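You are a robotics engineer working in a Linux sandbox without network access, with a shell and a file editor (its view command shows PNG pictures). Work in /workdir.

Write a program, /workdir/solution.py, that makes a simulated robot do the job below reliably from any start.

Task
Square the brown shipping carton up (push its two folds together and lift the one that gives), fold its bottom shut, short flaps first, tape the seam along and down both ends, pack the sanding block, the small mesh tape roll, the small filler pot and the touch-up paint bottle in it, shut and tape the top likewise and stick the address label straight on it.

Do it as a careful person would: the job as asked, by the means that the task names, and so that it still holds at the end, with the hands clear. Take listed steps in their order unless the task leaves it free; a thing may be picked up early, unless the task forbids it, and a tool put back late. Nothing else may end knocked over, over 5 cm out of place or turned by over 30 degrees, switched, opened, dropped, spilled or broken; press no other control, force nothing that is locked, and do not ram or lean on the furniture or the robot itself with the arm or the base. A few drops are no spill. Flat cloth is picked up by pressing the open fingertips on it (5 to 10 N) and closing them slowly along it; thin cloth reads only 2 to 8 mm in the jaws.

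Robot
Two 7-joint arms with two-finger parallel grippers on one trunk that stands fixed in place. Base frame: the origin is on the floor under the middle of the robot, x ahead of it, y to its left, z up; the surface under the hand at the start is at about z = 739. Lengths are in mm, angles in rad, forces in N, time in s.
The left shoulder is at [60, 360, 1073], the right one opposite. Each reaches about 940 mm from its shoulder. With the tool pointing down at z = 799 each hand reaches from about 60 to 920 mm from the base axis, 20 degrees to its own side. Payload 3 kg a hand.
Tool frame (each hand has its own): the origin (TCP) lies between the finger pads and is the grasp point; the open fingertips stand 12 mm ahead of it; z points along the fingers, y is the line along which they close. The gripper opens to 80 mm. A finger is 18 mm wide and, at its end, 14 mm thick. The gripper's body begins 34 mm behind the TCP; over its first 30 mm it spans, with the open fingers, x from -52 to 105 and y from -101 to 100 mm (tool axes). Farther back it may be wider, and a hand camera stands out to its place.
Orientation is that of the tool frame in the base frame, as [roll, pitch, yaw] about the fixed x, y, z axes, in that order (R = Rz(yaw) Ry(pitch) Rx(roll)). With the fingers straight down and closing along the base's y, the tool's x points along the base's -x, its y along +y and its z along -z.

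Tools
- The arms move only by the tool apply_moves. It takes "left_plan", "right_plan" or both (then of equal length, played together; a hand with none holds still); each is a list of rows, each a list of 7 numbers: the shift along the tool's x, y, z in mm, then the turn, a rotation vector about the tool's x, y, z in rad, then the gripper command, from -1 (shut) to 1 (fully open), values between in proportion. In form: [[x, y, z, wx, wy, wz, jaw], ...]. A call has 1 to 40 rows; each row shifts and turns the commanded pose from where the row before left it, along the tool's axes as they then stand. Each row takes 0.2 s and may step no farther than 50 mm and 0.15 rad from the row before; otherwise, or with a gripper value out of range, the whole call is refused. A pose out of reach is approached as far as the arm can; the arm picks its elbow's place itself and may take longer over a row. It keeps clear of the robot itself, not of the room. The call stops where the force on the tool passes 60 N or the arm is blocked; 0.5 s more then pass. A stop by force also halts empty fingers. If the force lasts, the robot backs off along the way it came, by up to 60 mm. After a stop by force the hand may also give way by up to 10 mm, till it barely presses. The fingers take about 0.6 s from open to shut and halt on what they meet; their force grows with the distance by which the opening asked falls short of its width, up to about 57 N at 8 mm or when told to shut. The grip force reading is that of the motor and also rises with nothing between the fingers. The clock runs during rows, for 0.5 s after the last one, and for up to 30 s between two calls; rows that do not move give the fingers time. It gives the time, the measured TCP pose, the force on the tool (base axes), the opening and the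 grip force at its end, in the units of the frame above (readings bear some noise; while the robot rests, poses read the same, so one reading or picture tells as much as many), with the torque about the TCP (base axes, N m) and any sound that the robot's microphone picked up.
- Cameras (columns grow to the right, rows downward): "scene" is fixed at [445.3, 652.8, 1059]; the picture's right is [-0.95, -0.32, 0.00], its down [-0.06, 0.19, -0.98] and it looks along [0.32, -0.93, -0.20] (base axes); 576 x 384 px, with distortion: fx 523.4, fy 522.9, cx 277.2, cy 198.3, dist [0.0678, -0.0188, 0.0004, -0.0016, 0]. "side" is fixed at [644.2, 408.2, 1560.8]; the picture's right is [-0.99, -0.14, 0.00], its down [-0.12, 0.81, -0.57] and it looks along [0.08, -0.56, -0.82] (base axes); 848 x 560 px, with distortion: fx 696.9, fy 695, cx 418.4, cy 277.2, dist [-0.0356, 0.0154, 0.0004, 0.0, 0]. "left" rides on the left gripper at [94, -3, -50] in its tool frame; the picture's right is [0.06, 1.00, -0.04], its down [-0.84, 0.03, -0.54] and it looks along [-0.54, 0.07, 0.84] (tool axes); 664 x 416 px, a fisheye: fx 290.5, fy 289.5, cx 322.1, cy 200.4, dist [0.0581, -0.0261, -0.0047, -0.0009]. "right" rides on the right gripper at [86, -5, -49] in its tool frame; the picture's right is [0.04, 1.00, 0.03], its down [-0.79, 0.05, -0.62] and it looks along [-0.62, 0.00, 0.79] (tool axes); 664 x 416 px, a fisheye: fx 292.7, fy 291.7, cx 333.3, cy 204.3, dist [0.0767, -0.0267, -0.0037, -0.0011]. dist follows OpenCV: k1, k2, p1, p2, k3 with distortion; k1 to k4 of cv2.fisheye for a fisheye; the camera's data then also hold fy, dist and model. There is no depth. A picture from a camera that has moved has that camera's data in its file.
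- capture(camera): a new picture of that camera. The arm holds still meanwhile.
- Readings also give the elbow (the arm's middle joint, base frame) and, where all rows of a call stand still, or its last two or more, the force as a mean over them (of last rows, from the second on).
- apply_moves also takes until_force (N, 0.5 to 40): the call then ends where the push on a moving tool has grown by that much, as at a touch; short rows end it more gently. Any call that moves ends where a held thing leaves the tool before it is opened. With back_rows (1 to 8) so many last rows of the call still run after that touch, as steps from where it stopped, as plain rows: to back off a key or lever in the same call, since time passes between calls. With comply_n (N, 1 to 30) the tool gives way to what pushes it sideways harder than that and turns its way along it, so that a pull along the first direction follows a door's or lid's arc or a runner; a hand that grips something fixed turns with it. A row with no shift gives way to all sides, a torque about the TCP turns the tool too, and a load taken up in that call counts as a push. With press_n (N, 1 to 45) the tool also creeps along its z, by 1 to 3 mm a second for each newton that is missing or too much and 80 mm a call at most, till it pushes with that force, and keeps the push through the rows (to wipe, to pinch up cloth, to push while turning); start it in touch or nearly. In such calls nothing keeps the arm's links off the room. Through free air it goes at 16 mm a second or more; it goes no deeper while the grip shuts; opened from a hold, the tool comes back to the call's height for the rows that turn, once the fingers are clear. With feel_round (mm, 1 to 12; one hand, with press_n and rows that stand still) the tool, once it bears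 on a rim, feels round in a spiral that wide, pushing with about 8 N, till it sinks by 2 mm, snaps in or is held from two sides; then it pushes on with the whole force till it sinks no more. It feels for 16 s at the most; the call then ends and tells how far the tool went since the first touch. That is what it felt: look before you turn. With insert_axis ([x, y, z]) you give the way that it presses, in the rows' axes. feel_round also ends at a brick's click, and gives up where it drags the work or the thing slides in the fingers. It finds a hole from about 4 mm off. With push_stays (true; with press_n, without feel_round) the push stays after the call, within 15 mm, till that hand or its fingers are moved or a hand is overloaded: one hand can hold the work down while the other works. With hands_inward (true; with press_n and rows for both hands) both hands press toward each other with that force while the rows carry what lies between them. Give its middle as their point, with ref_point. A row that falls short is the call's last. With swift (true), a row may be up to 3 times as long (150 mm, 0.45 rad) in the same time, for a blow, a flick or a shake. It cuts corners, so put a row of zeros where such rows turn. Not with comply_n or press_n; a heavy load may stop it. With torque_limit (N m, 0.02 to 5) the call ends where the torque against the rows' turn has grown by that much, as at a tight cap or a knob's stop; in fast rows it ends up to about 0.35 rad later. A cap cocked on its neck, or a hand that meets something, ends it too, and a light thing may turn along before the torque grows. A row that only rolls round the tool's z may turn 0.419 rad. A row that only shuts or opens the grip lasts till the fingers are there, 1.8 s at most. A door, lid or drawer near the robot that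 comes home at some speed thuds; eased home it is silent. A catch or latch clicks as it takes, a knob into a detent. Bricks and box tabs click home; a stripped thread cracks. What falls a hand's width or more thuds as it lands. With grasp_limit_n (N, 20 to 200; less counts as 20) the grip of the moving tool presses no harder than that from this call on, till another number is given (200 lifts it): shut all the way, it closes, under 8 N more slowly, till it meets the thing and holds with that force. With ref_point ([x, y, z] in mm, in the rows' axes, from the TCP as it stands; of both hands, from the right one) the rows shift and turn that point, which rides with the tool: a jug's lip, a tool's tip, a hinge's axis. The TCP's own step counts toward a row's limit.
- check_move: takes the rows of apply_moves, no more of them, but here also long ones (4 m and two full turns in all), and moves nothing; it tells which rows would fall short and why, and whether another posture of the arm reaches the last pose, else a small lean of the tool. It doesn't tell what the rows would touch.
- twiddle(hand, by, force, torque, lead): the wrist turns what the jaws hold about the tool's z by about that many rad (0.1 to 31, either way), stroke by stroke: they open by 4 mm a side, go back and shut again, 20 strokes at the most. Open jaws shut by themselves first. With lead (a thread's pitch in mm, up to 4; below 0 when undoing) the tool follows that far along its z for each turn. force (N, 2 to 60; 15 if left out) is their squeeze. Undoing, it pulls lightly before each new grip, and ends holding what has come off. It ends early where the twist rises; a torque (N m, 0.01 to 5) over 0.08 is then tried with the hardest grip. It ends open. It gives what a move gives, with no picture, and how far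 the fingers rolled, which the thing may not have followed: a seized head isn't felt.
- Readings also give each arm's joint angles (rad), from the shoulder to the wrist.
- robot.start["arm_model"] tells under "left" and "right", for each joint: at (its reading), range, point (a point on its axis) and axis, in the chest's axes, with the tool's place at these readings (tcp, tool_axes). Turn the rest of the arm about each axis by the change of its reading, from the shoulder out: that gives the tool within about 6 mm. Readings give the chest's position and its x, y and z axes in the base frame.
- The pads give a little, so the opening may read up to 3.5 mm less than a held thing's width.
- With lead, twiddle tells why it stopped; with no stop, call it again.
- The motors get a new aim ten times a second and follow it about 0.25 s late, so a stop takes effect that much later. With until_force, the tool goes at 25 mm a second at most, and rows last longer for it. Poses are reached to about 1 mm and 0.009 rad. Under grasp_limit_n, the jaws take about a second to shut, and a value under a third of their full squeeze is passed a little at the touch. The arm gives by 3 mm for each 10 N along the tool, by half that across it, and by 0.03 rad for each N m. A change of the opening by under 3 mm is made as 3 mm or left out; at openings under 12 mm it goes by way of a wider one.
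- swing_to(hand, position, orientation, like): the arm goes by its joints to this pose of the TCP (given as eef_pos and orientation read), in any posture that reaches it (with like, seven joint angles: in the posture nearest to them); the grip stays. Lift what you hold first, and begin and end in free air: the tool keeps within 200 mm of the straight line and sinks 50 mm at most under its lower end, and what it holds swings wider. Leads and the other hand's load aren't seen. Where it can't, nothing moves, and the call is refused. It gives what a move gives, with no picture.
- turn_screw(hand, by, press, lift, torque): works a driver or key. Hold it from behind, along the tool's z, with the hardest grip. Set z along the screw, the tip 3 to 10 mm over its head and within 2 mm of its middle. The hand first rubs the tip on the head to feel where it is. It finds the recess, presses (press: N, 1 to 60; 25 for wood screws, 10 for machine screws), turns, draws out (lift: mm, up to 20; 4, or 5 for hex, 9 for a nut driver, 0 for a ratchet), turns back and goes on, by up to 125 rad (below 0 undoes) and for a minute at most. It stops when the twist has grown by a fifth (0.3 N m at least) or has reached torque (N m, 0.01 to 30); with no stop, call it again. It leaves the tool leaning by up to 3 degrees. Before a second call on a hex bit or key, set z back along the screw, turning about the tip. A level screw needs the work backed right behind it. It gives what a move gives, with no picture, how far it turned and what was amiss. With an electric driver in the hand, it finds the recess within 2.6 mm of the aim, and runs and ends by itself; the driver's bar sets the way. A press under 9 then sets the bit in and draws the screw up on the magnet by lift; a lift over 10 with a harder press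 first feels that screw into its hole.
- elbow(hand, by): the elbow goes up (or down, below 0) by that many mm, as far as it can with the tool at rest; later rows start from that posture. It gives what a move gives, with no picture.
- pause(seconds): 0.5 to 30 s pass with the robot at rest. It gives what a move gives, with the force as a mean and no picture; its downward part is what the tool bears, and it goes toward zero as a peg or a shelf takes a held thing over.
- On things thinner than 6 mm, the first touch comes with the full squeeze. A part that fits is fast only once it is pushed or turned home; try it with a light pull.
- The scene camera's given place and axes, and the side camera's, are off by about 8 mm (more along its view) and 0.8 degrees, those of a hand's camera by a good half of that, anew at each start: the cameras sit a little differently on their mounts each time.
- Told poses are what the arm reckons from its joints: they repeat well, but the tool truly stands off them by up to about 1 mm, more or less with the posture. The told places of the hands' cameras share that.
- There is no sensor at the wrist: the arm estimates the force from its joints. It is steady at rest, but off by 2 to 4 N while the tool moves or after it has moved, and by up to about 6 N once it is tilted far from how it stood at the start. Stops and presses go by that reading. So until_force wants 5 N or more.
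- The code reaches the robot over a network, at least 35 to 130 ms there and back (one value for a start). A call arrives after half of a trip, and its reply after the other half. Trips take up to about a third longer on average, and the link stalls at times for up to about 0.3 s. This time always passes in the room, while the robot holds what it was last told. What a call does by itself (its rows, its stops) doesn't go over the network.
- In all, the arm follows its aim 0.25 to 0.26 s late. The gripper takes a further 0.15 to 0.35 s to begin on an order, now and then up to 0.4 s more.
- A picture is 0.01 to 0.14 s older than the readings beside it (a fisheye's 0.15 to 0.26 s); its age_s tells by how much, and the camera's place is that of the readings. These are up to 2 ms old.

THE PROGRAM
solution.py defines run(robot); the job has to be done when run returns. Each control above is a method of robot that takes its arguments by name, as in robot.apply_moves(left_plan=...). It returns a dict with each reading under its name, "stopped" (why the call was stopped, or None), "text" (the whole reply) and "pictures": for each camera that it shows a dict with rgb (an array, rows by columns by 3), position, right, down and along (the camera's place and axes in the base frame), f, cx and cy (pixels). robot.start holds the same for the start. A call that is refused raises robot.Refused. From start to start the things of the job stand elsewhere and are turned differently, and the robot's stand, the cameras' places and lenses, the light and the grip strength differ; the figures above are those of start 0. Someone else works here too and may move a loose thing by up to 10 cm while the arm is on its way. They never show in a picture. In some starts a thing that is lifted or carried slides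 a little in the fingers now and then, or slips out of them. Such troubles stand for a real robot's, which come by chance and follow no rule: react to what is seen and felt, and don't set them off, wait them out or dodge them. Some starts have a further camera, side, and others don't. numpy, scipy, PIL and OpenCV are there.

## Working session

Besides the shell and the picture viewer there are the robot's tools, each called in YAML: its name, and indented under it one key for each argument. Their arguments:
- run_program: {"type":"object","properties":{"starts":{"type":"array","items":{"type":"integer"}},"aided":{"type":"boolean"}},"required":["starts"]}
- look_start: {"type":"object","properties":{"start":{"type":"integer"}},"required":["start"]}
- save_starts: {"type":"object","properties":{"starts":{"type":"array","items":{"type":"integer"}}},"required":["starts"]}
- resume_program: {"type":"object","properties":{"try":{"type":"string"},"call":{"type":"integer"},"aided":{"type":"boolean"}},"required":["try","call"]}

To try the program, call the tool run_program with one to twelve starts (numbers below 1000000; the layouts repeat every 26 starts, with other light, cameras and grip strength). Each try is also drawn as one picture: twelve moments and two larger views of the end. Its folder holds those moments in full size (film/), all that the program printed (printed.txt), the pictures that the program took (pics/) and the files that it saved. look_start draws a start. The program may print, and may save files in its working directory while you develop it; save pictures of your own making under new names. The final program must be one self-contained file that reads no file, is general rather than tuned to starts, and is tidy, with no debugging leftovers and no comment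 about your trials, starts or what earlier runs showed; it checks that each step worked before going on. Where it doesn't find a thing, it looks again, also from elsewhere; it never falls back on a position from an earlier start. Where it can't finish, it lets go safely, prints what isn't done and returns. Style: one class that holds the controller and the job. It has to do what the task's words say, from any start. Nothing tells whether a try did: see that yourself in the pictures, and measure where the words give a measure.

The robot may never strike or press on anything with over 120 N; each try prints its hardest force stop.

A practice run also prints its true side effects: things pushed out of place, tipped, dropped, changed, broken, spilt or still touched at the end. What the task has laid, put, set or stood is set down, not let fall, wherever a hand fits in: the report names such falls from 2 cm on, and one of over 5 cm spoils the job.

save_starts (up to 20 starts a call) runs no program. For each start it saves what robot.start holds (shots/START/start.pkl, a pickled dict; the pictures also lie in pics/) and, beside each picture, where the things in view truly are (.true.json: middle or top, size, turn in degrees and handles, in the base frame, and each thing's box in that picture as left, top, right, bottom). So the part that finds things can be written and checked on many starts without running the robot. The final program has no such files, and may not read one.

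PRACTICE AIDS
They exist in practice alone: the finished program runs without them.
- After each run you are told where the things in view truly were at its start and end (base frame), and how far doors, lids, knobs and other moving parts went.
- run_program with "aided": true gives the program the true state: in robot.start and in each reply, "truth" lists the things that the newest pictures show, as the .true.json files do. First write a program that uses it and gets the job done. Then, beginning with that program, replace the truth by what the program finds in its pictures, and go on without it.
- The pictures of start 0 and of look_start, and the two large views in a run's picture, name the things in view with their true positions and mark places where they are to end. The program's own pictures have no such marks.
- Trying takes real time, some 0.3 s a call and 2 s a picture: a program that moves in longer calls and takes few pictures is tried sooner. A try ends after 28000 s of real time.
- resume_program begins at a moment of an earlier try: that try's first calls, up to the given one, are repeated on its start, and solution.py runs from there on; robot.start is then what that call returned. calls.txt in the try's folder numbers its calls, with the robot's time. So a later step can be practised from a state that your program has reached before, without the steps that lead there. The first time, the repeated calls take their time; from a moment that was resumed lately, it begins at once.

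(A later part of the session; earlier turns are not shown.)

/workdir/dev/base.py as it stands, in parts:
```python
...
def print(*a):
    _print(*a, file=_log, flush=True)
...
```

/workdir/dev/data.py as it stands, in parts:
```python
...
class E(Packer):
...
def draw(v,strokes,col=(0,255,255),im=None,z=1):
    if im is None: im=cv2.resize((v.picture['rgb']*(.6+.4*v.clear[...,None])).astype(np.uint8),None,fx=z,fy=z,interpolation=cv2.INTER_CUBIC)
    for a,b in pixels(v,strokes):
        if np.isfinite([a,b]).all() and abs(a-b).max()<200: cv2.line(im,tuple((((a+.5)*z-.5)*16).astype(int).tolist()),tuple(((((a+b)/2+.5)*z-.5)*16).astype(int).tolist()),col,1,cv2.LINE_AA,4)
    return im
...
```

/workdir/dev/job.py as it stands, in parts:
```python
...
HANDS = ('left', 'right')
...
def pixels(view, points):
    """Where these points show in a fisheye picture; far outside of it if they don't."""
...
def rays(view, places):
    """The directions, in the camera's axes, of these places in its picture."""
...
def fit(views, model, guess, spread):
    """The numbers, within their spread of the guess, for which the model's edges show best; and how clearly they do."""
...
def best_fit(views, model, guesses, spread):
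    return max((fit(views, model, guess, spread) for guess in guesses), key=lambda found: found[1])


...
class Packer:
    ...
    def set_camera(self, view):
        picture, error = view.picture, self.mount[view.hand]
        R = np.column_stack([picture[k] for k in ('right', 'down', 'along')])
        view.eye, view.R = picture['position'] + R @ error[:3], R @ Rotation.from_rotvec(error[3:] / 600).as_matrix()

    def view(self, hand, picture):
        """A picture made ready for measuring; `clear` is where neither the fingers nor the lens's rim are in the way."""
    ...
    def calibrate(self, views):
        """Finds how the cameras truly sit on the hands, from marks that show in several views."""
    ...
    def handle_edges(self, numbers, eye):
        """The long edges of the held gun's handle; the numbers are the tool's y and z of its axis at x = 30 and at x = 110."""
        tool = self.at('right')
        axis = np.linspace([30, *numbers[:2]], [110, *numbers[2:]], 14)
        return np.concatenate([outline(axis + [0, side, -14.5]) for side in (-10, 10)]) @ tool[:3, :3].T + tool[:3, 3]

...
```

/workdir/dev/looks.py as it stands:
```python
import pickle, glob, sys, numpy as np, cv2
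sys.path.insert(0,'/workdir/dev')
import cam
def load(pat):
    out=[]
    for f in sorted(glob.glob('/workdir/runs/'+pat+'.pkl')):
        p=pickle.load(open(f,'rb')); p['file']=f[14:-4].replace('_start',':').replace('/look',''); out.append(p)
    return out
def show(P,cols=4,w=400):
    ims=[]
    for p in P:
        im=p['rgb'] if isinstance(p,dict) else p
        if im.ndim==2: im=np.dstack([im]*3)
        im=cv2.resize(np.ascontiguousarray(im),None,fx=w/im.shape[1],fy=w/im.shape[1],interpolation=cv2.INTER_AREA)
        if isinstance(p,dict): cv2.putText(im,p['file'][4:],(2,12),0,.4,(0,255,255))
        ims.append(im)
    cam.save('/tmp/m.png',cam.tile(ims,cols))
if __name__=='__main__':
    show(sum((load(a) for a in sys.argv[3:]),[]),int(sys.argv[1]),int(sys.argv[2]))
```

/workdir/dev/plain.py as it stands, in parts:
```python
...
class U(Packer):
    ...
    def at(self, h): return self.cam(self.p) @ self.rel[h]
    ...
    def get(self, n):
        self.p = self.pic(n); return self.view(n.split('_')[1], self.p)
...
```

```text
truly, parts that move: brown shipping carton back bottom flap turns from 90 (shut) to 0 (open) degrees: 0 at the start, -0.2 to 90.3 on the way, 90 at the end; brown shipping carton right bottom flap turns from 90 (shut) to 0 (open) degrees: -0 at the start, -0 to 92.1 on the way, 89.7 at the end; brown shipping carton back wall turns from 90 (shut) to 0 (open) degrees: 178 at the start, 89.8 to 178 on the way, 90.2 at the end; brown shipping carton right wall turns from 90 (shut) to 0 (open) degrees: 2 at the start, 2 to 90.2 on the way, 89.8 at the end; brown shipping carton front bottom flap turns from 90 (shut) to 0 (open) degrees: 0 at the start, -3.9 to 90.3 on the way, 90 at the end; brown shipping carton back top flap turns from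 90 (shut) to 0 (open) degrees: 0 at the start, 0 to 90.3 on the way, 90.2 at the end; brown shipping carton right top flap turns from 90 (shut) to 0 (open) degrees: -0 at the start, -1.3 to 90.5 on the way, 90 at the end; brown shipping carton left bottom flap turns from 90 (shut) to 0 (open) degrees: 0 at the start, 0 to 95.6 on the way, 89.7 at the end
Trying again: stopped in row 6 (left hand): the held thing left the tool; the commanded pose is now the measured one.
The label sits 3 mm from the middle of the flap, turned by 1.5 degrees.
The carton is packed, taped and labelled.

start 2618: the program ran to its end; ended at 705 s after 579 calls; force stops 0; side effects: none; picture: runs/097_start2618/film.png
truly, at the start (base frame, mm): brown shipping carton middle [695.0, -145.0, 738.0], turned -82.0 degrees; sanding block middle [761.0, 109.0, 754.0], turned -46.0 degrees; brown shipping carton inside top [650.0, -151.0, 825.0], turned -82.0 degrees; small mesh tape roll middle [702.0, 160.0, 766.0], turned 169.0 degrees; small filler pot middle [829.0, 247.0, 770.0], turned -177.0 degrees; touch-up paint bottle middle [865.0, 163.0, 773.0], turned -130.0 degrees; address label middle [911.0, -314.0, 812.0], turned -101.0 degrees; brown shipping carton back bottom flap middle [625.0, -326.0, 748.0], turned to 0.0 degrees (shut 90.0, open 0.0); brown shipping carton right bottom flap middle [633.0, -361.0, 741.0], turned to -0.0 degrees (shut 90.0, open 0.0); brown shipping carton front bottom flap middle [602.0, -158.0, 738.0], turned to 0.0 degrees (shut 90.0, open 0.0); brown shipping carton left bottom flap middle [601.0, -123.0, 745.0], turned to 0.0 degrees (shut 90.0, open 0.0); touch-up goods board middle [773.0, 156.0, 742.0], turned -53.0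 degrees; brown shipping carton back wall middle [718.0, -314.0, 748.0], turned to 178.0 degrees (shut 90.0, open 0.0); brown shipping carton right wall middle [722.0, -349.0, 741.0], turned to 2.0 degrees (shut 90.0, open 0.0); brown shipping carton left wall middle [690.0, -111.0, 745.0], turned to 2.0 degrees (shut 90.0, open 0.0); brown shipping carton back top flap middle [810.0, -301.0, 748.0], turned to 0.0 degrees (shut 90.0, open 0.0)
truly, at the end (base frame, mm): brown shipping carton middle [658.0, -31.0, 789.0], turned -10.0 degrees; sanding block middle [649.0, -85.0, 807.0], turned 171.0 degrees; brown shipping carton inside top [644.0, -116.0, 744.0], turned -10.0 degrees; small mesh tape roll middle [587.0, -142.0, 767.0], turned 127.0 degrees; small filler pot middle [649.0, -84.0, 767.0], turned -36.0 degrees; touch-up paint bottle middle [664.0, -154.0, 773.0], turned 170.0 degrees; address label middle [640.0, -160.0, 841.0], turned -100.0 degrees; brown shipping carton back top flap middle [642.0, -160.0, 839.0], turned to 90.2 degrees (shut 90.0, open 0.0); brown shipping carton left top flap middle [569.0, -103.0, 836.0], turned to 90.0 degrees (shut 90.0, open 0.0); brown shipping carton front top flap middle [651.0, -74.0, 839.0], turned to 90.2 degrees (shut 90.0, open 0.0); brown shipping carton back wall middle [635.0, -203.0, 789.0], turned to 91.8 degrees (shut 90.0, open 0.0); brown shipping carton left wall middle [526.0, -97.0, 789.0], turned to 88.2 degrees (shut 90.0, open 0.0); brown shipping carton left bottom flap middle [569.0, -103.0, 742.0], turned to 89.7 degrees (shut 90.0, open 0.0); brown shipping carton back bottom flap middle [642.0, -160.0, 738.0], turned to 90.0 degrees (shut 90.0, open 0.0); brown shipping carton right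 wall middle [767.0, -137.0, 789.0], turned to 88.2 degrees (shut 90.0, open 0.0); brown shipping carton front bottom flap middle [651.0, -74.0, 738.0], turned to 90.0 degrees (shut 90.0, open 0.0)
truly, parts that move: brown shipping carton back bottom flap turns from 90 (shut) to 0 (open) degrees: 0 at the start, -0.1 to 90.3 on the way, 90 at the end; brown shipping carton right bottom flap turns from 90 (shut) to 0 (open) degrees: -0 at the start, -0 to 92.4 on the way, 89.7 at the end; brown shipping carton front bottom flap turns from 90 (shut) to 0 (open) degrees: 0 at the start, -3.8 to 90.3 on the way, 90 at the end; brown shipping carton left bottom flap turns from 90 (shut) to 0 (open) degrees: 0 at the start, 0 to 96.7 on the way, 89.7 at the end; brown shipping carton back wall turns from 90 (shut) to 0 (open) degrees: 178 at the start, 88.2 to 178 on the way, 91.8 at the end; brown shipping carton right wall turns from 90 (shut) to 0 (open) degrees: 2 at the start, 2 to 91.8 on the way, 88.2 at the end; brown shipping carton left wall turns from 90 (shut) to 0 (open) degrees: 2 at the start, 2 to 91.8 on the way, 88.2 at the end; brown shipping carton back top flap turns from 90 (shut) to 0 (open) degrees: 0 at the start, -0.2 to 90.3 on the way, 90.2 at the end
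The label sits 2 mm from the middle of the flap, turned by 0.9 degrees.
The carton is packed, taped and labelled.

start 2620: the program ran to its end; ended at 763 s after 606 calls; force stops 0; side effects: none; picture: runs/097_start2620/film.png
truly, at the start (base frame, mm): brown shipping carton middle [716.0, -110.0, 740.0], turned -94.0 degrees; sanding block middle [675.0, 138.0, 759.0], turned -49.0 degrees; brown shipping carton inside top [671.0, -107.0, 827.0], turned -94.0 degrees; small mesh tape roll middle [681.0, 281.0, 770.0], turned 29.0 degrees; small filler pot middle [601.0, 164.0, 769.0], turned 22.0 degrees; touch-up paint bottle middle [749.0, 255.0, 774.0], turned 47.0 degrees; address label middle [938.0, -270.0, 814.0], turned -82.0 degrees; touch-up goods board middle [681.0, 215.0, 745.0], turned -32.0 degrees; brown shipping carton back bottom flap middle [609.0, -273.0, 750.0], turned to 0.0 degrees (shut 90.0, open 0.0); brown shipping carton right bottom flap middle [611.0, -308.0, 743.0], turned to -0.0 degrees (shut 90.0, open 0.0); brown shipping carton front bottom flap middle [622.0, -103.0, 740.0], turned to 0.0 degrees (shut 90.0, open 0.0); brown shipping carton left bottom flap middle [629.0, -68.0, 747.0], turned to 0.0 degrees (shut 90.0, open 0.0); brown shipping carton back wall middle [703.0, -280.0, 750.0], turned to 178.0 degrees (shut 90.0, open 0.0); orange crew t-shirt middle [705.0, 559.0, 782.0], its own corners (two of the hem, then the upper outer ends) [[613.0, 539.0, 742.0], [713.0, 579.0, 740.0], [642.0, 421.0, 750.0], [629.0, 609.0, 739.0]], the middle of its top edge [818.0, 542.0, 743.0], 12% lying open; brown shipping carton right wall middle [700.0, -315.0, 743.0], turned to 2.0 degrees (shut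 90.0, open 0.0); brown shipping carton left wall middle [718.0, -75.0, 747.0], turned to 2.0 degrees (shut 90.0, open 0.0)
truly, at the end (base frame, mm): brown shipping carton middle [661.0, -35.0, 791.0], turned -11.0 degrees; sanding block middle [651.0, -84.0, 805.0], turned 169.0 degrees; brown shipping carton inside top [644.0, -121.0, 746.0], turned -11.0 degrees; small mesh tape roll middle [578.0, -138.0, 771.0], turned -18.0 degrees; small filler pot middle [652.0, -85.0, 767.0], turned 161.0 degrees; touch-up paint bottle middle [665.0, -155.0, 774.0], turned 6.0 degrees; address label middle [641.0, -166.0, 843.0], turned -102.0 degrees; brown shipping carton back top flap middle [641.0, -164.0, 841.0], turned to 90.2 degrees (shut 90.0, open 0.0); brown shipping carton left top flap middle [570.0, -105.0, 838.0], turned to 90.0 degrees (shut 90.0, open 0.0); brown shipping carton front top flap middle [653.0, -78.0, 841.0], turned to 90.2 degrees (shut 90.0, open 0.0); brown shipping carton right top flap middle [724.0, -137.0, 838.0], turned to 90.0 degrees (shut 90.0, open 0.0); brown shipping carton back wall middle [632.0, -207.0, 791.0], turned to 91.7 degrees (shut 90.0, open 0.0); brown shipping carton left wall middle [527.0, -97.0, 791.0], turned to 88.3 degrees (shut 90.0, open 0.0); brown shipping carton left bottom flap middle [570.0, -105.0, 744.0], turned to 89.7 degrees (shut 90.0, open 0.0); brown shipping carton back bottom flap middle [641.0, -164.0, 740.0], turned to 90.0 degrees (shut 90.0, open 0.0); brown shipping carton right wall middle [766.0, -145.0, 791.0], turned to 88.3 degrees (shut 90.0, open 0.0)
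truly, parts that move: brown shipping carton back bottom flap turns from 90 (shut) to 0 (open) degrees: 0 at the start, -0.2 to 90.3 on the way, 90 at the end; brown shipping carton right bottom flap turns from 90 (shut) to 0 (open) degrees: -0 at the start, -0 to 93.9 on the way, 89.7 at the end; brown shipping carton front bottom flap turns from 90 (shut) to 0 (open) degrees: 0 at the start, -3.9 to 90.3 on the way, 90 at the end; brown shipping carton left bottom flap turns from 90 (shut) to 0 (open) degrees: 0 at the start, 0 to 96.3 on the way, 89.7 at the end; brown shipping carton back wall turns from 90 (shut) to 0 (open) degrees: 178 at the start, 88.3 to 178 on the way, 91.7 at the end; brown shipping carton right wall turns from 90 (shut) to 0 (open) degrees: 2 at the start, 2 to 91.7 on the way, 88.3 at the end; brown shipping carton left wall turns from 90 (shut) to 0 (open) degrees: 2 at the start, 2 to 91.7 on the way, 88.3 at the end; brown shipping carton right top flap turns from 90 (shut) to 0 (open) degrees: -0 at the start, -0 to 90.6 on the way, 90 at the end
Trying again: stopped in row 7 (right hand): the held thing left the tool; the commanded pose is now the measured one.
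The label sits 0 mm from the middle of the flap, turned by 0.9 degrees.
The carton is packed, taped and labelled.

start 2623: the program ran to its end; ended at 849 s after 662 calls; force stops 0; side effects: none; picture: runs/097_start2623/film.png
truly, at the start (base frame, mm): brown shipping carton middle [713.0, 24.0, 742.0], turned -108.0 degrees; sanding block middle [626.0, 279.0, 760.0], turned -109.0 degrees; brown shipping carton inside top [671.0, 38.0, 828.0], turned -108.0 degrees; small mesh tape roll middle [682.0, 340.0, 769.0], turned 15.0 degrees; small filler pot middle [803.0, 323.0, 771.0], turned 19.0 degrees; touch-up paint bottle middle [750.0, 215.0, 775.0], turned 87.0 degrees; address label middle [890.0, -170.0, 815.0], turned -91.0 degrees; brown shipping carton back wall middle [660.0, -137.0, 751.0], turned to 178.0 degrees (shut 90.0, open 0.0); brown shipping carton back bottom flap middle [571.0, -108.0, 751.0], turned to 0.0 degrees (shut 90.0, open 0.0); brown shipping carton right bottom flap middle [563.0, -142.0, 745.0], turned to -0.0 degrees (shut 90.0, open 0.0); brown shipping carton back top flap middle [749.0, -167.0, 751.0], turned to 0.0 degrees (shut 90.0, open 0.0); touch-up goods board middle [714.0, 300.0, 746.0], turned -114.0 degrees; brown shipping carton front bottom flap middle [624.0, 54.0, 742.0], turned to 0.0 degrees (shut 90.0, open 0.0); brown shipping carton left wall middle [725.0, 57.0, 749.0], turned to 2.0 degrees (shut 90.0, open 0.0); brown shipping carton front top flap middle [802.0, -6.0, 742.0], turned to 0.0 degrees (shut 90.0, open 0.0); red tape gun middle [747.0, -364.0, 769.0], turned -17.0 degrees
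truly, at the end (base frame, mm): brown shipping carton middle [675.0, 71.0, 792.0], turned -9.0 degrees; sanding block middle [668.0, 21.0, 808.0], turned -8.0 degrees; brown shipping carton inside top [662.0, -15.0, 748.0], turned -9.0 degrees; small mesh tape roll middle [606.0, -41.0, 770.0], turned -25.0 degrees; small filler pot middle [666.0, 18.0, 769.0], turned 161.0 degrees; touch-up paint bottle middle [682.0, -50.0, 774.0], turned 48.0 degrees; address label middle [660.0, -60.0, 845.0], turned -99.0 degrees; brown shipping carton back top flap middle [661.0, -59.0, 843.0], turned to 90.2 degrees (shut 90.0, open 0.0); brown shipping carton left top flap middle [587.0, -2.0, 839.0], turned to 90.0 degrees (shut 90.0, open 0.0); brown shipping carton front top flap middle [668.0, 28.0, 843.0], turned to 90.2 degrees (shut 90.0, open 0.0); brown shipping carton back wall middle [655.0, -102.0, 792.0], turned to 92.3 degrees (shut 90.0, open 0.0); brown shipping carton left wall middle [544.0, 3.0, 792.0], turned to 87.7 degrees (shut 90.0, open 0.0); brown shipping carton left bottom flap middle [587.0, -2.0, 745.0], turned to 89.7 degrees (shut 90.0, open 0.0); brown shipping carton back bottom flap middle [661.0, -59.0, 742.0], turned to 90.0 degrees (shut 90.0, open 0.0); brown shipping carton right wall middle [785.0, -35.0, 792.0], turned to 87.7 degrees (shut 90.0, open 0.0); brown shipping carton front bottom flap middle [668.0, 28.0, 742.0], turned to 90.0 degrees (shut 90.0, open 0.0)
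truly, parts that move: brown shipping carton back wall turns from 90 (shut) to 0 (open) degrees: 178 at the start, 89.6 to 178 on the way, 92.3 at the end; brown shipping carton back bottom flap turns from 90 (shut) to 0 (open) degrees: 0 at the start, -0.1 to 90.3 on the way, 90 at the end; brown shipping carton right bottom flap turns from 90 (shut) to 0 (open) degrees: -0 at the start, -0 to 92 on the way, 89.9 at the end; brown shipping carton back top flap turns from 90 (shut) to 0 (open) degrees: 0 at the start, -0.1 to 90.3 on the way, 90.2 at the end; brown shipping carton front bottom flap turns from 90 (shut) to 0 (open) degrees: 0 at the start, -4.6 to 90.3 on the way, 90 at the end; brown shipping carton left wall turns from 90 (shut) to 0 (open) degrees: 2 at the start, 2 to 90.4 on the way, 87.7 at the end; brown shipping carton front top flap turns from 90 (shut) to 0 (open) degrees: 0 at the start, -0.9 to 90.3 on the way, 90.2 at the end; brown shipping carton left bottom flap turns from 90 (shut) to 0 (open) degrees: 0 at the start, 0 to 93.7 on the way, 89.7 at the end
Trying again: the roll is not where it was.
The label sits 1 mm from the middle of the flap, turned by 0.4 degrees.
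The carton is packed, taped and labelled.

start 2625: the program ran to its end; ended at 797 s after 639 calls; force stops 0; side effects: none; picture: runs/097_start2625/film.png
truly, at the start (base frame, mm): brown shipping carton middle [639.0, -236.0, 744.0], turned -119.0 degrees; sanding block middle [759.0, 57.0, 762.0], turned 67.0 degrees; brown shipping carton inside top [600.0, -215.0, 831.0], turned -119.0 degrees; small mesh tape roll middle [607.0, 6.0, 773.0], turned 163.0 degrees; small filler pot middle [737.0, -12.0, 776.0], turned 110.0 degrees; touch-up paint bottle middle [627.0, 79.0, 780.0], turned -148.0 degrees; address label middle [810.0, -479.0, 817.0], turned -102.0 degrees; brown shipping carton back wall middle [557.0, -385.0, 754.0], turned to 178.0 degrees (shut 90.0, open 0.0); brown shipping carton back top flap middle [640.0, -430.0, 754.0], turned to 0.0 degrees (shut 90.0, open 0.0); brown shipping carton back bottom flap middle [475.0, -340.0, 754.0], turned to 0.0 degrees (shut 90.0, open 0.0); brown shipping carton right bottom flap middle [462.0, -373.0, 747.0], turned to -0.0 degrees (shut 90.0, open 0.0); touch-up goods board middle [708.0, 39.0, 748.0], turned 76.0 degrees; brown shipping carton left bottom flap middle [577.0, -162.0, 751.0], turned to 0.0 degrees (shut 90.0, open 0.0); red tape gun middle [628.0, -634.0, 771.0], turned -38.0 degrees; brown shipping carton front bottom flap middle [557.0, -191.0, 744.0], turned to 0.0 degrees (shut 90.0, open 0.0); brown shipping carton front top flap middle [721.0, -281.0, 744.0], turned to 0.0 degrees (shut 90.0, open 0.0)
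truly, at the end (base frame, mm): brown shipping carton middle [615.0, -124.0, 795.0], turned -11.0 degrees; sanding block middle [601.0, -174.0, 815.0], turned 169.0 degrees; brown shipping carton inside top [599.0, -209.0, 750.0], turned -11.0 degrees; small mesh tape roll middle [566.0, -239.0, 774.0], turned 122.0 degrees; small filler pot middle [602.0, -176.0, 774.0], turned -90.0 degrees; touch-up paint bottle middle [620.0, -245.0, 780.0], turned 172.0 degrees; address label middle [598.0, -256.0, 847.0], turned -101.0 degrees; brown shipping carton back top flap middle [594.0, -253.0, 845.0], turned to 90.2 degrees (shut 90.0, open 0.0); brown shipping carton left top flap middle [524.0, -194.0, 841.0], turned to 90.0 degrees (shut 90.0, open 0.0); brown shipping carton front top flap middle [607.0, -166.0, 845.0], turned to 90.2 degrees (shut 90.0, open 0.0); brown shipping carton right top flap middle [678.0, -225.0, 841.0], turned to 90.0 degrees (shut 90.0, open 0.0); brown shipping carton back wall middle [586.0, -295.0, 795.0], turned to 91.2 degrees (shut 90.0, open 0.0); brown shipping carton left wall middle [481.0, -187.0, 795.0], turned to 88.8 degrees (shut 90.0, open 0.0); brown shipping carton left bottom flap middle [524.0, -194.0, 748.0], turned to 89.7 degrees (shut 90.0, open 0.0); brown shipping carton back bottom flap middle [594.0, -253.0, 744.0], turned to 90.0 degrees (shut 90.0, open 0.0); brown shipping carton right wall middle [721.0, -232.0, 795.0], turned to 88.8 degrees (shut 90.0, open 0.0)
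truly, parts that move: brown shipping carton back wall turns from 90 (shut) to 0 (open) degrees: 178 at the start, 89.5 to 178 on the way, 91.2 at the end; brown shipping carton back top flap turns from 90 (shut) to 0 (open) degrees: 0 at the start, 0 to 90.3 on the way, 90.2 at the end; brown shipping carton back bottom flap turns from 90 (shut) to 0 (open) degrees: 0 at the start, -0.3 to 90.3 on the way, 90 at the end; brown shipping carton right bottom flap turns from 90 (shut) to 0 (open) degrees: -0 at the start, -0 to 92.2 on the way, 89.9 at the end; brown shipping carton left bottom flap turns from 90 (shut) to 0 (open) degrees: 0 at the start, 0 to 95.9 on the way, 89.7 at the end; brown shipping carton front bottom flap turns from 90 (shut) to 0 (open) degrees: 0 at the start, -4.4 to 90.3 on the way, 90 at the end; brown shipping carton front top flap turns from 90 (shut) to 0 (open) degrees: 0 at the start, -0.4 to 90.3 on the way, 90.2 at the end; brown shipping carton left wall turns from 90 (shut) to 0 (open) degrees: 2 at the start, 2 to 90.5 on the way, 88.8 at the end
The label sits 4 mm from the middle of the flap, turned by 0.1 degrees.
The carton is packed, taped and labelled.
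```

```bash
cd /workdir; cd runs/097_start2607 && ls pics | grep png | sort -n | sed 's/.png//; s/_left/L/; s/_right/R/' | tr '\n' ' '; cat /workdir/dev/plain.py; cat /workdir/montage.py
```

```text
000L 000R 000_scene 000_side 004L 005R 010L 011R 016L 017R 021L 022R 028L 029R 110L 111R 119L 135L 160R 165R 176R 198R 202R 207R 211R 222R 244R 248R 252R 256R 267R 288R 293R 297R 301R 312R 336R 341R 345R 349R 360R 381R 385R 389R 394R 404R """Views from the pictures of an unaided run."""
import sys, glob, json, os; sys.path.insert(0, '/workdir/dev')
from job import *
from data import draw
np.set_printoptions(precision=1, suppress=True, linewidth=200)
class U(Packer):
    def __init__(self, run):
        self.dir = '/workdir/runs/%s/pics/' % run
        self.names = sorted((os.path.basename(p)[:-4] for p in glob.glob(self.dir + '*.png') if '000_' not in p), key=lambda p: int(p.split('_')[0]))
        self.mount = {h: np.zeros(6) for h in HANDS}; self.table = 739.; self.attempt = 0
        self.rel = {h: np.linalg.inv(self.cam(self.pic(n))) @ self.lookout(*at) for h, n, at in zip(HANDS, self.names, ((520, 250, 280), (520, -450, 280)))}
        self.queue = list(self.names)
    def pic(self, n): return dict(json.load(open(self.dir + n + '.json')), rgb=cv2.imread(self.dir + n + '.png')[..., ::-1].copy())
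    def cam(self, p): return pose(np.array(p['position']), np.column_stack([p[k] for k in ('right', 'down', 'along')]))
    def at(self, h): return self.cam(self.p) @ self.rel[h]
    def gap(self, h): return 80
    def go(self, *a, **k): pass
    def get(self, n):
        self.p = self.pic(n); return self.view(n.split('_')[1], self.p)
    def look(self, *hands): return [self.get(self.queue.pop(0)) for _ in hands]
import sys
from PIL import Image, ImageDraw
def montage(files,out,cols=3,w=640,labels=None):
    ims=[Image.open(f).convert('RGB') for f in files]
    h=max(int(i.height*w/i.width) for i in ims)
    rows=(len(ims)+cols-1)//cols
    M=Image.new('RGB',(cols*w,rows*h))
    for k,i in enumerate(ims):
        i=i.resize((w,int(i.height*w/i.width)),Image.LANCZOS)
        ImageDraw.Draw(i).text((3,3),(labels[k] if labels else files[k][-30:]),fill=(255,255,0))
        M.paste(i,((k%cols)*w,(k//cols)*h))
    M.save(out)
if __name__=='__main__':
    montage(sys.argv[4:],sys.argv[1],int(sys.argv[2]),int(sys.argv[3]))
```

```bash
cd /workdir/dev && cat > c18.py <<'EOF'
from plain import *
from looks import show
u=U('097_start2607')
u.calibrate([u.get(n) for n in u.names[:8]]); print(u.mount)
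u.gap=lambda h:22
ims=[]
for n in (176,222,267,312,360,404):
    v=u.get('%d_right'%n)
    for z in (0,12,24): print(n,*['%s %.2f'%fit([v],u.handle_edges,[0,z,0,z],[5,9,6,12])],end=' | ')
    print()
    b,_=best_fit([v],u.handle_edges,[[0,z,0,z] for z in (0,12,24)],[5,9,6,12])
    im=draw(v,u.handle_edges(b,v.eye),z=1.3); im=draw(v,u.handle_edges([0,0,0,0],v.eye),(0,255,0),im,z=1.3)
    ims.append(im[:,230:630])
show(ims[:3],3,400)
EOF
python3 c18.py
```

```text
{'left': array([ 0.8, -3.4, -6.5,  0.9, -2.5, -0.2]), 'right': array([ 0.7, -0.3,  1. , -1.1, -3.5, -4.4])}
176 [6.1 3.9 6.1 3.7] 0.69 | 176 [ 4.  14.1  4.5 11.6] 0.59 | 176 [ 0.9 28.1  1.9 24. ] 0.67 | 
222 [5.2 7.1 4.7 9.2] 0.57 | 222 [ 3.8 13.8  4.1 12.5] 0.63 | 222 [ 1.2 25.9  0.9 26.9] 0.68 | 
267 [ 5.   8.3  4.1 12.6] 0.53 | 267 [ 3.1 17.9  3.5 15.7] 0.65 | 267 [ 0.8 28.   2.5 20.2] 0.65 | 
312 [4.9 7.2 5.1 5.9] 0.52 | 312 [ 3.6 13.9  2.4 16.9] 0.68 | 312 [ 1.3 24.   1.4 21.8] 0.67 | 
360 [ 5.   7.7  4.2 11.2] 0.54 | 360 [ 3.9 13.2  3.4 15.5] 0.64 | 360 [ 0.6 28.2  1.5 24.6] 0.66 | 
404 [5.9 4.3 6.3 2.6] 0.67 | 404 [ 4.2 12.8  3.  17.9] 0.68 | 404 [ 2.6 20.5  1.4 25.1] 0.66 | 
```

View /tmp/m.png

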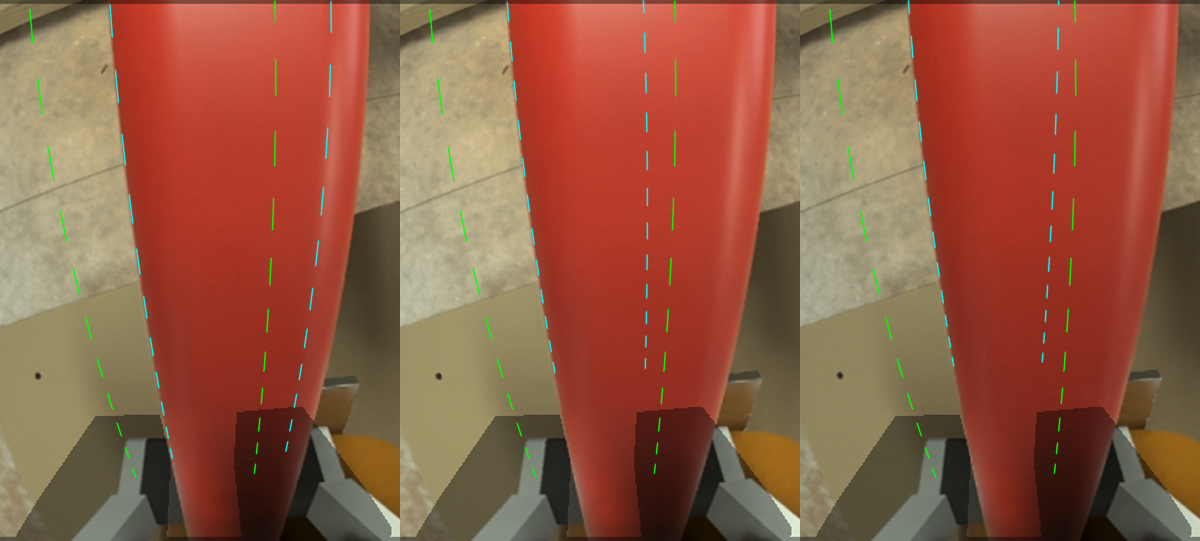

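```bash
cd /workdir/dev && cat > c19.py <<'EOF'
from data import *
for r in sorted(glob.glob('/workdir/runs/0[89][135]*')+glob.glob('/workdir/runs/07[23]*')):
    run=os.path.basename(r)
    if not glob.glob(r+'/look_*seal*'): continue
    e=E(run); out=[]
    for e.p in load(run+'/look_*seal*right'):
        if e.p['tag']!='check_seat': continue
        v=e.view('right',e.p)
        b,q=best_fit([v],e.handle_edges,[[y,z,y,z] for y in (-7,0,7) for z in (0,12,24)],[5,9,6,12])
        if not out or abs(b[1::2]).max()>4 or q<.9: out.append('%s %.2f'%(b,q))
    print(run,e.mount['right'],*out)
EOF
python3 c19.py; sed -i 's/\[\[0,z,0,z\] for z in (0,12,24)\]/[[y,z,y,z] for y in (-7,0,7) for z in (0,12,24)]/; s/^    for z in (0,12,24): print.*//; s/^    im=draw(v,u.handle_edges(b/    print(n,b,_); im=draw(v,u.handle_edges(b/' c18.py; python3 c18.py | grep .
```

```text
072_start52 [-0.9 -2.  10.2 -3.1 -1.1 -2.2]
072_start54 [-2.   0.2 -6.9 -0.9 -4.6 -1.4]
072_start55 [-3.9 -1.3  2.7  1.2  2.  -1.3]
072_start56 [ 1.1 -0.2 -9.2 -3.3  3.4 -1.7]
072_start58 [-1.4  1.4  7.1  1.  -1.4  2.9]
072_start60 [ 0.6 -1.4 -0.9 -1.3  1.5  3.8]
072_start61 [ 3.8 -0.3 -3.4  3.7  3.2  4.4]
072_start62 [ 3.6  5.8 -2.1 -1.   1.9  0.6]
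073_start53 [ 0.9  1.  -1.7 -2.8 -2.3  3.8]
073_start54 [-1.6  0.6 -7.1 -0.8 -4.5 -1.5]
073_start57 [-0.8 -1.5 -4.8 -2.1  2.5  6.3]
073_start59 [ 1.3 -2.4 -5.2 -1.3  2.8 -0.1]
073_start61 [ 0.2 -2.1 -4.   3.   4.   5.1]
073_start62 [ 2.2  7.9 -2.   0.3  2.5  1.1]
081_start39 [ 3.4 -3.9  4.3 -3.9 -1.7  0.1] [-0.   2.3  0.6  1.2] 0.67 [0.5 2.  1.1 0.6] 0.79 [0.2 3.3 1.5 1.9] 0.70 [0.4 3.  1.2 1.1] 0.84
081_start41 [ 2.2 -1.6  2.   4.6 -2.4  0.9] [ 1.  -2.   1.1 -2.4] 0.66 [ 0.7 -2.1  1.3 -2.8] 0.70 [ 1.1 -4.1  0.6 -4.2] 0.65 [ 0.5 -2.5  1.2 -5. ] 0.69
081_start42 [ 4.1 -5.7  7.7 -1.2  6.2  3.2] [ 0.5 -0.3  0.4 -0.5] 0.62 [ 0.5  0.   0.5 -0.6] 0.62 [ 0.7 -0.1  0.6 -0.8] 0.57 [ 0.8 -0.5  0.7 -0.4] 0.77
081_start43 [ 1.5 -0.2  0.5  1.5 -2.3 -3.6] [ 3.1 -0.3  3.2 -1. ] 0.80 [ 3.  -0.9  3.3 -1.2] 0.86 [ 3.1 -0.1  2.9 -0.4] 0.83
081_start44 [2.5 0.8 2.2 0.2 3.  1.1] [ 0.5  0.4  0.8 -0.2] 0.98 [ 0.9 -2.5  0.9 -1.5] 0.84
081_start63 [  1.5 -10.2  -5.   -2.8   2.2  -2.6] [0.5 2.5 0.5 2.5] 0.93 [0.4 2.3 0.3 1. ] 0.89 [0.3 2.2 0.4 1.3] 0.75 [0.4 2.3 0.3 1. ] 0.88 [0.2 1.3 0.4 1.2] 0.72
083_start67 [ 6.8 -0.1 -1.2 -3.  -2.3  1.5] [-0.5  0.1 -0.3 -0.1] 1.07
083_start78 [ 8.2  0.2  2.8 -7.9  5.1  0.9] [ 2.6 -3.4  2.1 -2.6] 0.69 [ 2.4 -3.2  2.1 -2.9] 0.83 [ 2.8 -3.   2.5 -2.2] 0.77 [ 2.1 -1.9  2.9 -3.2] 0.78
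083_start79 [ 2.  -0.   0.9  3.9  7.8 -0.5] [ 1.1 -0.   1.3 -0.9] 0.86 [ 1.3 -0.5  1.1 -1.3] 0.78 [ 1.   0.4  1.4 -0.9] 0.84 [ 1.1 -0.5  1.6 -0.8] 0.82
083_start81 [-2.4 -1.4 13.4 -1.2  1.1  2.1] [ 1.   0.2  0.9 -0.2] 0.67 [ 1.  -0.4  1.  -0.8] 0.74 [ 1.1  0.6  1.1 -0. ] 0.64 [ 0.9 -0.   0.9  0.1] 0.74
083_start82 [ 2.8 -1.  -3.9 -4.4  2.3  0.9] [0.4 3.3 1.  1.2] 0.81 [1.1 1.7 1.1 1.4] 0.86 [0.7 2.1 1.2 0.5] 0.81
083_start84 [ 2.  -4.1 18.8 -5.9  1.3 -2.2] [-0.2  1.7 -0.1  2.4] 0.51 [-0.2  2.2 -0.2  2.1] 0.56 [-0.7 -0.   0.3  1.6] 0.54 [-0.9 -0.2  0.1  1.3] 0.51
091_start20807 [-1.5 -0.4 -7.8 -2.5  0.8 -0.9] [ 0.  -0.9  0.1 -1.2] 0.88 [ 0.3 -3.  -0.   0.7] 0.72
093_start104 [ 0.2 -3.6  3.8 -1.7 -5.   5.1] [3.6 0.4 5.1 0.1] 0.85 [ 3.7  0.3  4.5 -0.2] 0.82 [ 4.  -0.1  5.7  0.1] 0.81 [ 4.  -0.9  6.  -0.1] 0.83
093_start111 [ 1.2 -0.9 11.8  0.6  0.4 -3.7] [ 0.4 -0.6 -0.1 -1.9] 0.71 [ 0.  -0.6  0.1 -1.3] 0.74 [ 0.4 -0.3 -0.  -0.9] 0.64 [ 0.2 -0.5  0.1 -1.3] 0.73
093_start114 [ 1.7  1.7  0.9  4.   4.  -1.6] [ 3.1 -0.1  3.1  0.4] 0.92 [3.  0.8 3.2 0.2] 0.86 [3.4 1.4 3.3 0.5] 0.80
093_start119 [ 1.4  0.2 -0.8 -1.2  6.4 -2.4] [ 0.4 -1.   0.7 -1.5] 0.90 [ 0.9 -1.   2.2 -1.4] 0.86 [ 0.8 -2.5  0.9  0.1] 0.82
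093_start121 [ 1.5 -2.6  3.5 -2.6 -0.9 -3.8] [0.5 0.7 0.6 0.4] 0.80 [0.6 0.3 0.5 0.3] 0.76 [0.3 1.5 0.6 0.5] 0.74 [0.6 0.6 0.5 1.1] 0.72
093_start128 [ 1.  -2.6 -0.5 -4.9  2.1  0.7] [0.4 0.6 0.6 1.1] 0.92 [ 0.4 -0.7  0.3  2.9] 0.84 [0.2 0.2 0.5 0.9] 0.86 [ 0.7 -1.3  0.6  1.8] 0.82
095_start263 [-1.7 -0.3 -5.3  0.6  1.8 -0.4] [ 3.   0.2  3.4 -0.1] 0.85 [ 3.1 -0.6  3.3  0.1] 0.85 [ 3.2 -1.1  3.3 -1.5] 0.77 [ 3.2 -3.8  2.8  0.9] 0.66
095_start267 [ 1.3  1.7  6.1 -0.8 -0.5  3.3] [0.2 0.4 0.2 0.5] 0.86 [0.2 1.5 0.4 1.2] 0.82 [0.7 0.2 0.6 1. ] 0.83 [ 0.2 -0.5 -0.   2.9] 0.85 [0.  1.4 0.3 2.4] 0.82 [0.5 0.9 0.  3.9] 0.85 [0.1 0.2 0.1 0.5] 0.81 [ 0.6 -0.9 -0.2  2.1] 0.75
095_start268 [-0.3 -1.1 -3.7 -4.4  0.7  0.5] [-0.   0.3  0.   0. ] 0.89 [0.1 0.3 0.2 0.4] 0.87
095_start269 [ 6.8  3.9 -5.7 -4.1  0.9 -3.6] [ 0.8  0.4  1.8 -1.7] 0.80 [ 1.3 -1.2  1.6 -1.4] 0.85 [ 1.1 -0.3  1.3 -0.1] 0.85 [ 1.6 -0.8  2.  -0.7] 0.88
095_start272 [-1.3 -0.8 -1.2 -1.   0.   3.4] [ 1.   0.2  1.  -0.4] 0.74 [ 0.9 -0.9  0.7 -0.6] 0.69 [ 0.9  1.5  1.  -0.7] 0.70 [ 0.9 -0.7  0.9  0.6] 0.70
095_start273 [  6.4   1.1 -10.1   2.2  -1.8   4. ] [-0.1  0.2  0.4 -0.8] 0.67 [ 0.1  0.2  0.9 -1.6] 0.76 [ 0.1 -0.4  0.6 -2.1] 0.72 [ 0.4 -1.4  1.1 -3. ] 0.81
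095_start276 [ 0.1  2.6 -3.3  3.9  8.3  4.1] [-1.1  2.  -1.1  1.7] 0.90 [-1.2  1.9 -1.   1.5] 0.89 [-1.2  1.5 -0.9  0.7] 0.87 [-0.9  0.9 -0.6  0.4] 0.84
095_start279 [ 0.6  1.8 -7.7  5.1 -1.2 -0.4] [0.9 2.2 1.  0.9] 1.02
095_start280 [-2.  -1.   5.7 -3.3  6.6 -2.2] [ 0.4 31.9 -0.2 38.1] 1.00 [0.8 1.3 0.4 1.9] 0.79 [0.5 1.5 0.3 1.3] 0.76 [0.7 2.1 0.5 1. ] 0.87
095_start281 [ 0.   0.1  8.2 -4.8  1.5  0.5] [ 0.5 -0.7  0.4  0.3] 0.70 [ 0.6 -0.7  0.7  0.2] 0.72 [ 1.  -0.2  0.7 -0.4] 0.66 [ 0.7 -0.4  0.6 -0.2] 0.62
095_start282 [ 5.3  1.5  1.7 -3.   0.8 -1.3] [1.1 3.2 1.7 2.5] 0.89 [0.7 3.1 1.8 2.5] 0.89 [1.1 2.  1.2 1.9] 0.88 [0.8 1.9 1.4 1.5] 0.83
095_start285 [-0.8 -1.6 -4.9 -2.4 -1.3 -2. ] [-0.   0.6  0.5 -0.5] 1.04 [-0.1  6.1  0.1  5.6] 1.13 [ 0.  -0.1  0.1 -0.6] 0.88
{'left': array([ 0.8, -3.4, -6.5,  0.9, -2.5, -0.2]), 'right': array([ 0.7, -0.3,  1. , -1.1, -3.5, -4.4])}
176 [ 7.2 -2.3  7.3 -1.7] 0.9245923262353126
222 [ 7.2 -2.6  7.4 -3.1] 0.8979357927110472
267 [ 7.3 -2.6  7.4 -3.2] 0.9044812787344632
312 [ 7.2 -3.2  7.3 -4.6] 0.8807149188339176
360 [ 7.1 -2.6  7.4 -3.1] 0.8934564349598836
404 [ 7.1 -2.2  7.4 -2.4] 0.9137882732255881
```

```bash
cd /workdir/dev && cat > c20.py <<'EOF'
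from plain import *
from looks import show
ims=[]
for run,names in (('097_start2607',('005_right','165_right')),('097_start2608',('005_right',))):
    u=U(run)
    u.calibrate([u.get(n) for n in u.names[:8]]); print(u.mount, np.linalg.inv(u.rel['right'])[:3,3])
    for n in names:
        v=u.get(n); im=draw(v,np.zeros((0,2,3))+np.zeros((1,2,3)),z=1.3); T=u.at('right')
        for s in (-1,1):
            for x in (-9,9):
                for z in (12,-12):
                    p=pixels(v,T[:3]@[x,40*s,z,1]); cv2.circle(im,tuple((p*1.3).astype(int).tolist()),2,(0,255,255),-1)
        ims.append(im[330:] if n[:3]=='005' else im[100:])
show(ims,1,863)
EOF
python3 c20.py
```

```text
{'left': array([ 0.8, -3.4, -6.5,  0.9, -2.5, -0.2]), 'right': array([ 0.7, -0.3,  1. , -1.1, -3.5, -4.4])} [ 86.2   2.7 -46.9]
{'left': array([ 2.9, -1.5,  6.6, -1.5,  0.4, -1.7]), 'right': array([  1.7,  -3.1, -10.7,   1.7,   1.5,  -0.3])} [ 90.9  -1.6 -50.4]
```

View /tmp/m.png

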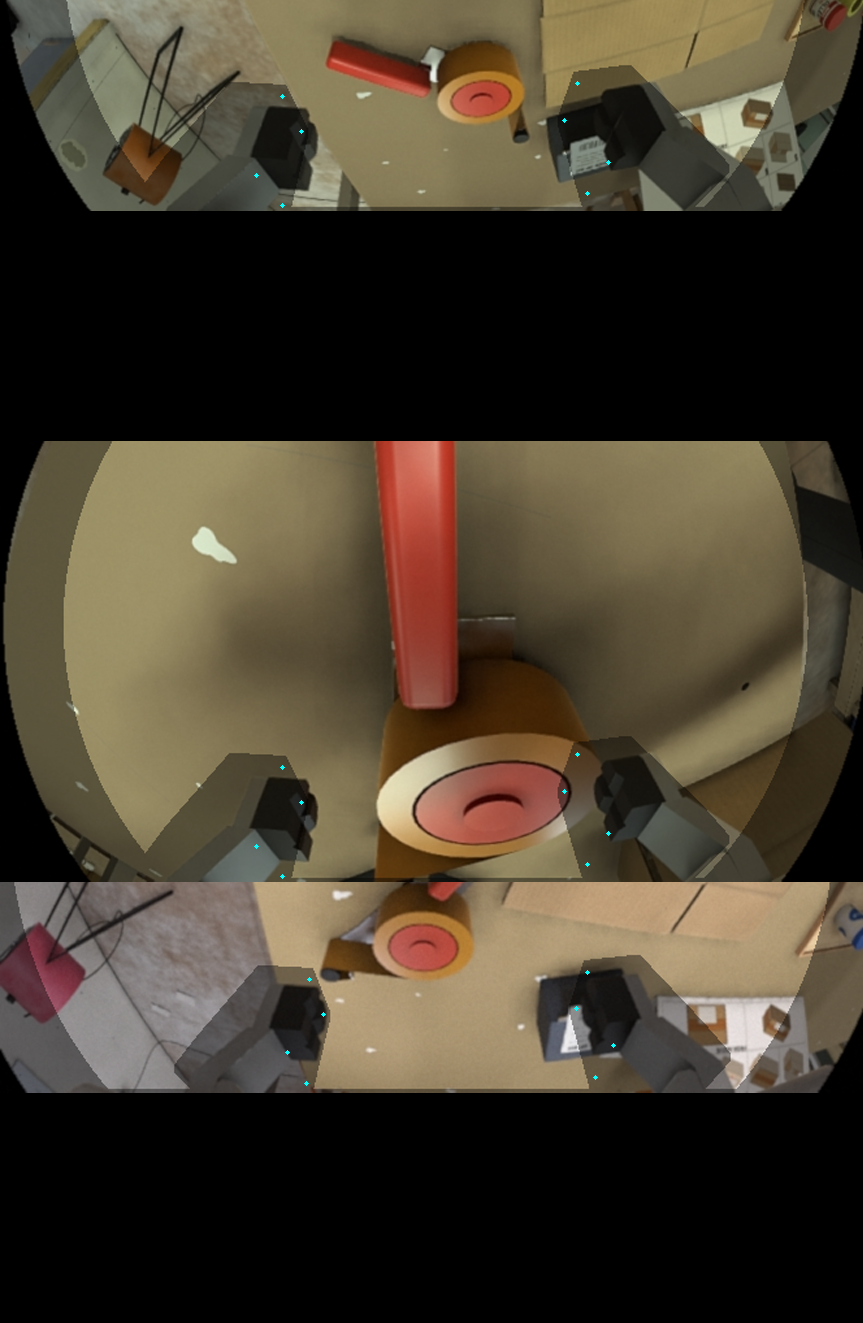

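```bash
cd /workdir/dev; cat > c21.py <<'EOF'
from plain import *
from data import E
import pickle
def matches(views,ratio=.75):
    marks,pairs=[],[]
    for view in views:
        found, looks = cv2.SIFT_create(1500, contrastThreshold=.01).detectAndCompute(cv2.cvtColor(view.picture['rgb'], cv2.COLOR_RGB2GRAY), None)
        ways = rays(view, np.array([mark.pt for mark in found]) - .25)
        marks.append((ways[ways[:, 2] > .52], looks[ways[:, 2] > .52]))
    for i, j in itertools.combinations(range(len(views)), 2):
        same = np.array([(a.queryIdx, a.trainIdx) for a, b in cv2.BFMatcher().knnMatch(marks[i][1], marks[j][1], 2) if a.distance < ratio * b.distance], int).reshape(-1, 2)
        a, b = marks[i][0][same[:, 0]], marks[j][0][same[:, 1]]
        moved = np.linalg.norm(a - b, axis=1) > .03
        pairs.append((i, j, a[moved], b[moved]))
    return [len(m[0]) for m in marks],pairs
def misser(self,views,pairs):
    def misses(errors):
        self.mount = dict(zip(HANDS, errors.reshape(2, 6)))
        out = []
        for view in views: self.set_camera(view)
        for i, j, a, b in pairs:
            a, b, base = a @ views[i].R.T, b @ views[j].R.T, views[j].eye - views[i].eye
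            m, n = np.cross(base, a), np.cross(base, b)
            out.append(300 * (m * b).sum(1) / np.sqrt((m * m + n * n).sum(1) + 1e3))
        return np.concatenate(out)
    return misses
if __name__=='__main__':
  for run,y in (('097_start2607',7),('093_start104',4),('095_start263',3),('097_start2608',0)):
    u=U(run); V=[u.get(n) for n in u.names[:8]]; N,P=matches(V); misses=misser(u,V,P); print(run,N)
    owner=np.concatenate([[k]*len(p[2]) for k,p in enumerate(P)]).astype(int)
    for x0 in (0,-y):
        errors=np.zeros(12); errors[6]=x0
        for gate in (15,5,2,1.2):
            near=abs(misses(errors))<gate
            S=least_squares(lambda e: np.r_[misses(e)[near], e / 10], errors, loss='cauchy', f_scale=gate / 4); errors=S.x
        m=abs(misses(errors)); print(' ',errors,[(m<g).sum() for g in (.3,.6,1.2,3,15,999)],'sd',np.sqrt(np.diag(np.linalg.inv(S.jac.T@S.jac)))[6:9]*.4)
    print('  ',' '.join('%d%d:%d/%d'%(p[0],p[1],(m[owner==k]<.8).sum(),(m[owner==k]<8).sum()) for k,p in enumerate(P) if p[0]%2 or p[1]%2))
EOF
python3 c21.py
```

```text
097_start2607 [1341, 1185, 1319, 1164, 1338, 1233, 1294, 1151]
  [ 0.8 -3.4 -6.5  0.9 -2.5 -0.2  0.7 -0.3  1.  -1.1 -3.5 -4.4] [np.int64(1200), np.int64(1515), np.int64(1685), np.int64(1789), np.int64(1896), np.int64(2625)] sd [0.1 0.3 0.5]
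  [ 0.4 -2.8 -7.6  0.6 -2.1  0.  -5.8  1.4  2.  -0.2 -1.2 -3.1] [np.int64(1308), np.int64(1582), np.int64(1717), np.int64(1788), np.int64(1894), np.int64(2625)] sd [0.1 0.3 0.4]
   01:44/51 03:1/4 05:23/24 07:19/22 12:12/14 13:144/161 14:2/4 15:73/81 16:57/59 17:183/192 23:45/49 25:18/23 27:31/35 34:0/0 35:29/34 36:22/24 37:193/201 45:52/60 47:19/22 56:94/103 57:142/152 67:165/178
093_start104 [1325, 1261, 1319, 1258, 1341, 1327, 1351, 1249]
  [-4.3 -7.  -9.2 -3.4 -1.1 -1.6 -2.8 -3.   5.1 -0.6 -3.4  5.8] [np.int64(338), np.int64(482), np.int64(561), np.int64(635), np.int64(769), np.int64(1550)] sd [0.5 0.6 0.7]
  [-4.3 -6.7 -9.4 -3.4 -0.9 -1.9 -4.5 -2.8  5.1 -0.5 -2.5  6.2] [np.int64(340), np.int64(487), np.int64(563), np.int64(637), np.int64(770), np.int64(1550)] sd [0.  0.6 0.6]
   01:18/24 03:1/3 05:3/7 07:4/7 12:7/18 13:22/31 14:2/4 15:30/45 16:25/27 17:16/20 23:5/10 25:9/15 27:6/13 34:0/0 35:55/59 36:0/1 37:20/33 45:15/21 47:12/17 56:7/12 57:40/53 67:18/23
095_start263 [1282, 1195, 1338, 1196, 1378, 1243, 1311, 1189]
  [ 1.6 -0.   9.8 -7.3  1.8 -3.9 -1.7 -0.3 -5.3  0.6  1.8 -0.4] [np.int64(782), np.int64(951), np.int64(1019), np.int64(1062), np.int64(1173), np.int64(1751)] sd [0.1 0.5 0.5]
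  [ 1.5  0.   9.7 -7.3  1.8 -4.  -3.8  0.1 -5.   0.8  2.4 -0.1] [np.int64(789), np.int64(962), np.int64(1028), np.int64(1064), np.int64(1172), np.int64(1751)] sd [0.  0.4 0.4]
   01:36/43 03:0/6 05:1/2 07:4/6 12:6/8 13:60/75 14:0/1 15:30/38 16:19/21 17:46/51 23:22/26 25:5/9 27:21/24 34:0/1 35:20/25 36:6/7 37:67/70 45:33/36 47:9/9 56:21/23 57:25/44 67:62/67
097_start2608 [1322, 1359, 1323, 1344, 1384, 1315, 1285, 1387]
  [  2.9  -1.5   6.6  -1.5   0.4  -1.7   1.7  -3.1 -10.7   1.7   1.5  -0.3] [np.int64(835), np.int64(1046), np.int64(1146), np.int64(1195), np.int64(1289), np.int64(2068)] sd [0.1 0.3 0.4]
  [  2.9  -1.5   6.6  -1.5   0.4  -1.7   1.7  -3.1 -10.7   1.7   1.5  -0.3] [np.int64(835), np.int64(1046), np.int64(1146), np.int64(1195), np.int64(1289), np.int64(2068)] sd [0.1 0.3 0.4]
   01:25/29 03:0/1 05:2/5 07:4/4 12:4/10 13:90/98 14:0/3 15:23/29 16:45/50 17:85/87 23:39/40 25:7/11 27:36/40 34:0/1 35:26/31 36:6/9 37:134/145 45:59/70 47:7/7 56:28/30 57:42/49 67:68/76
```

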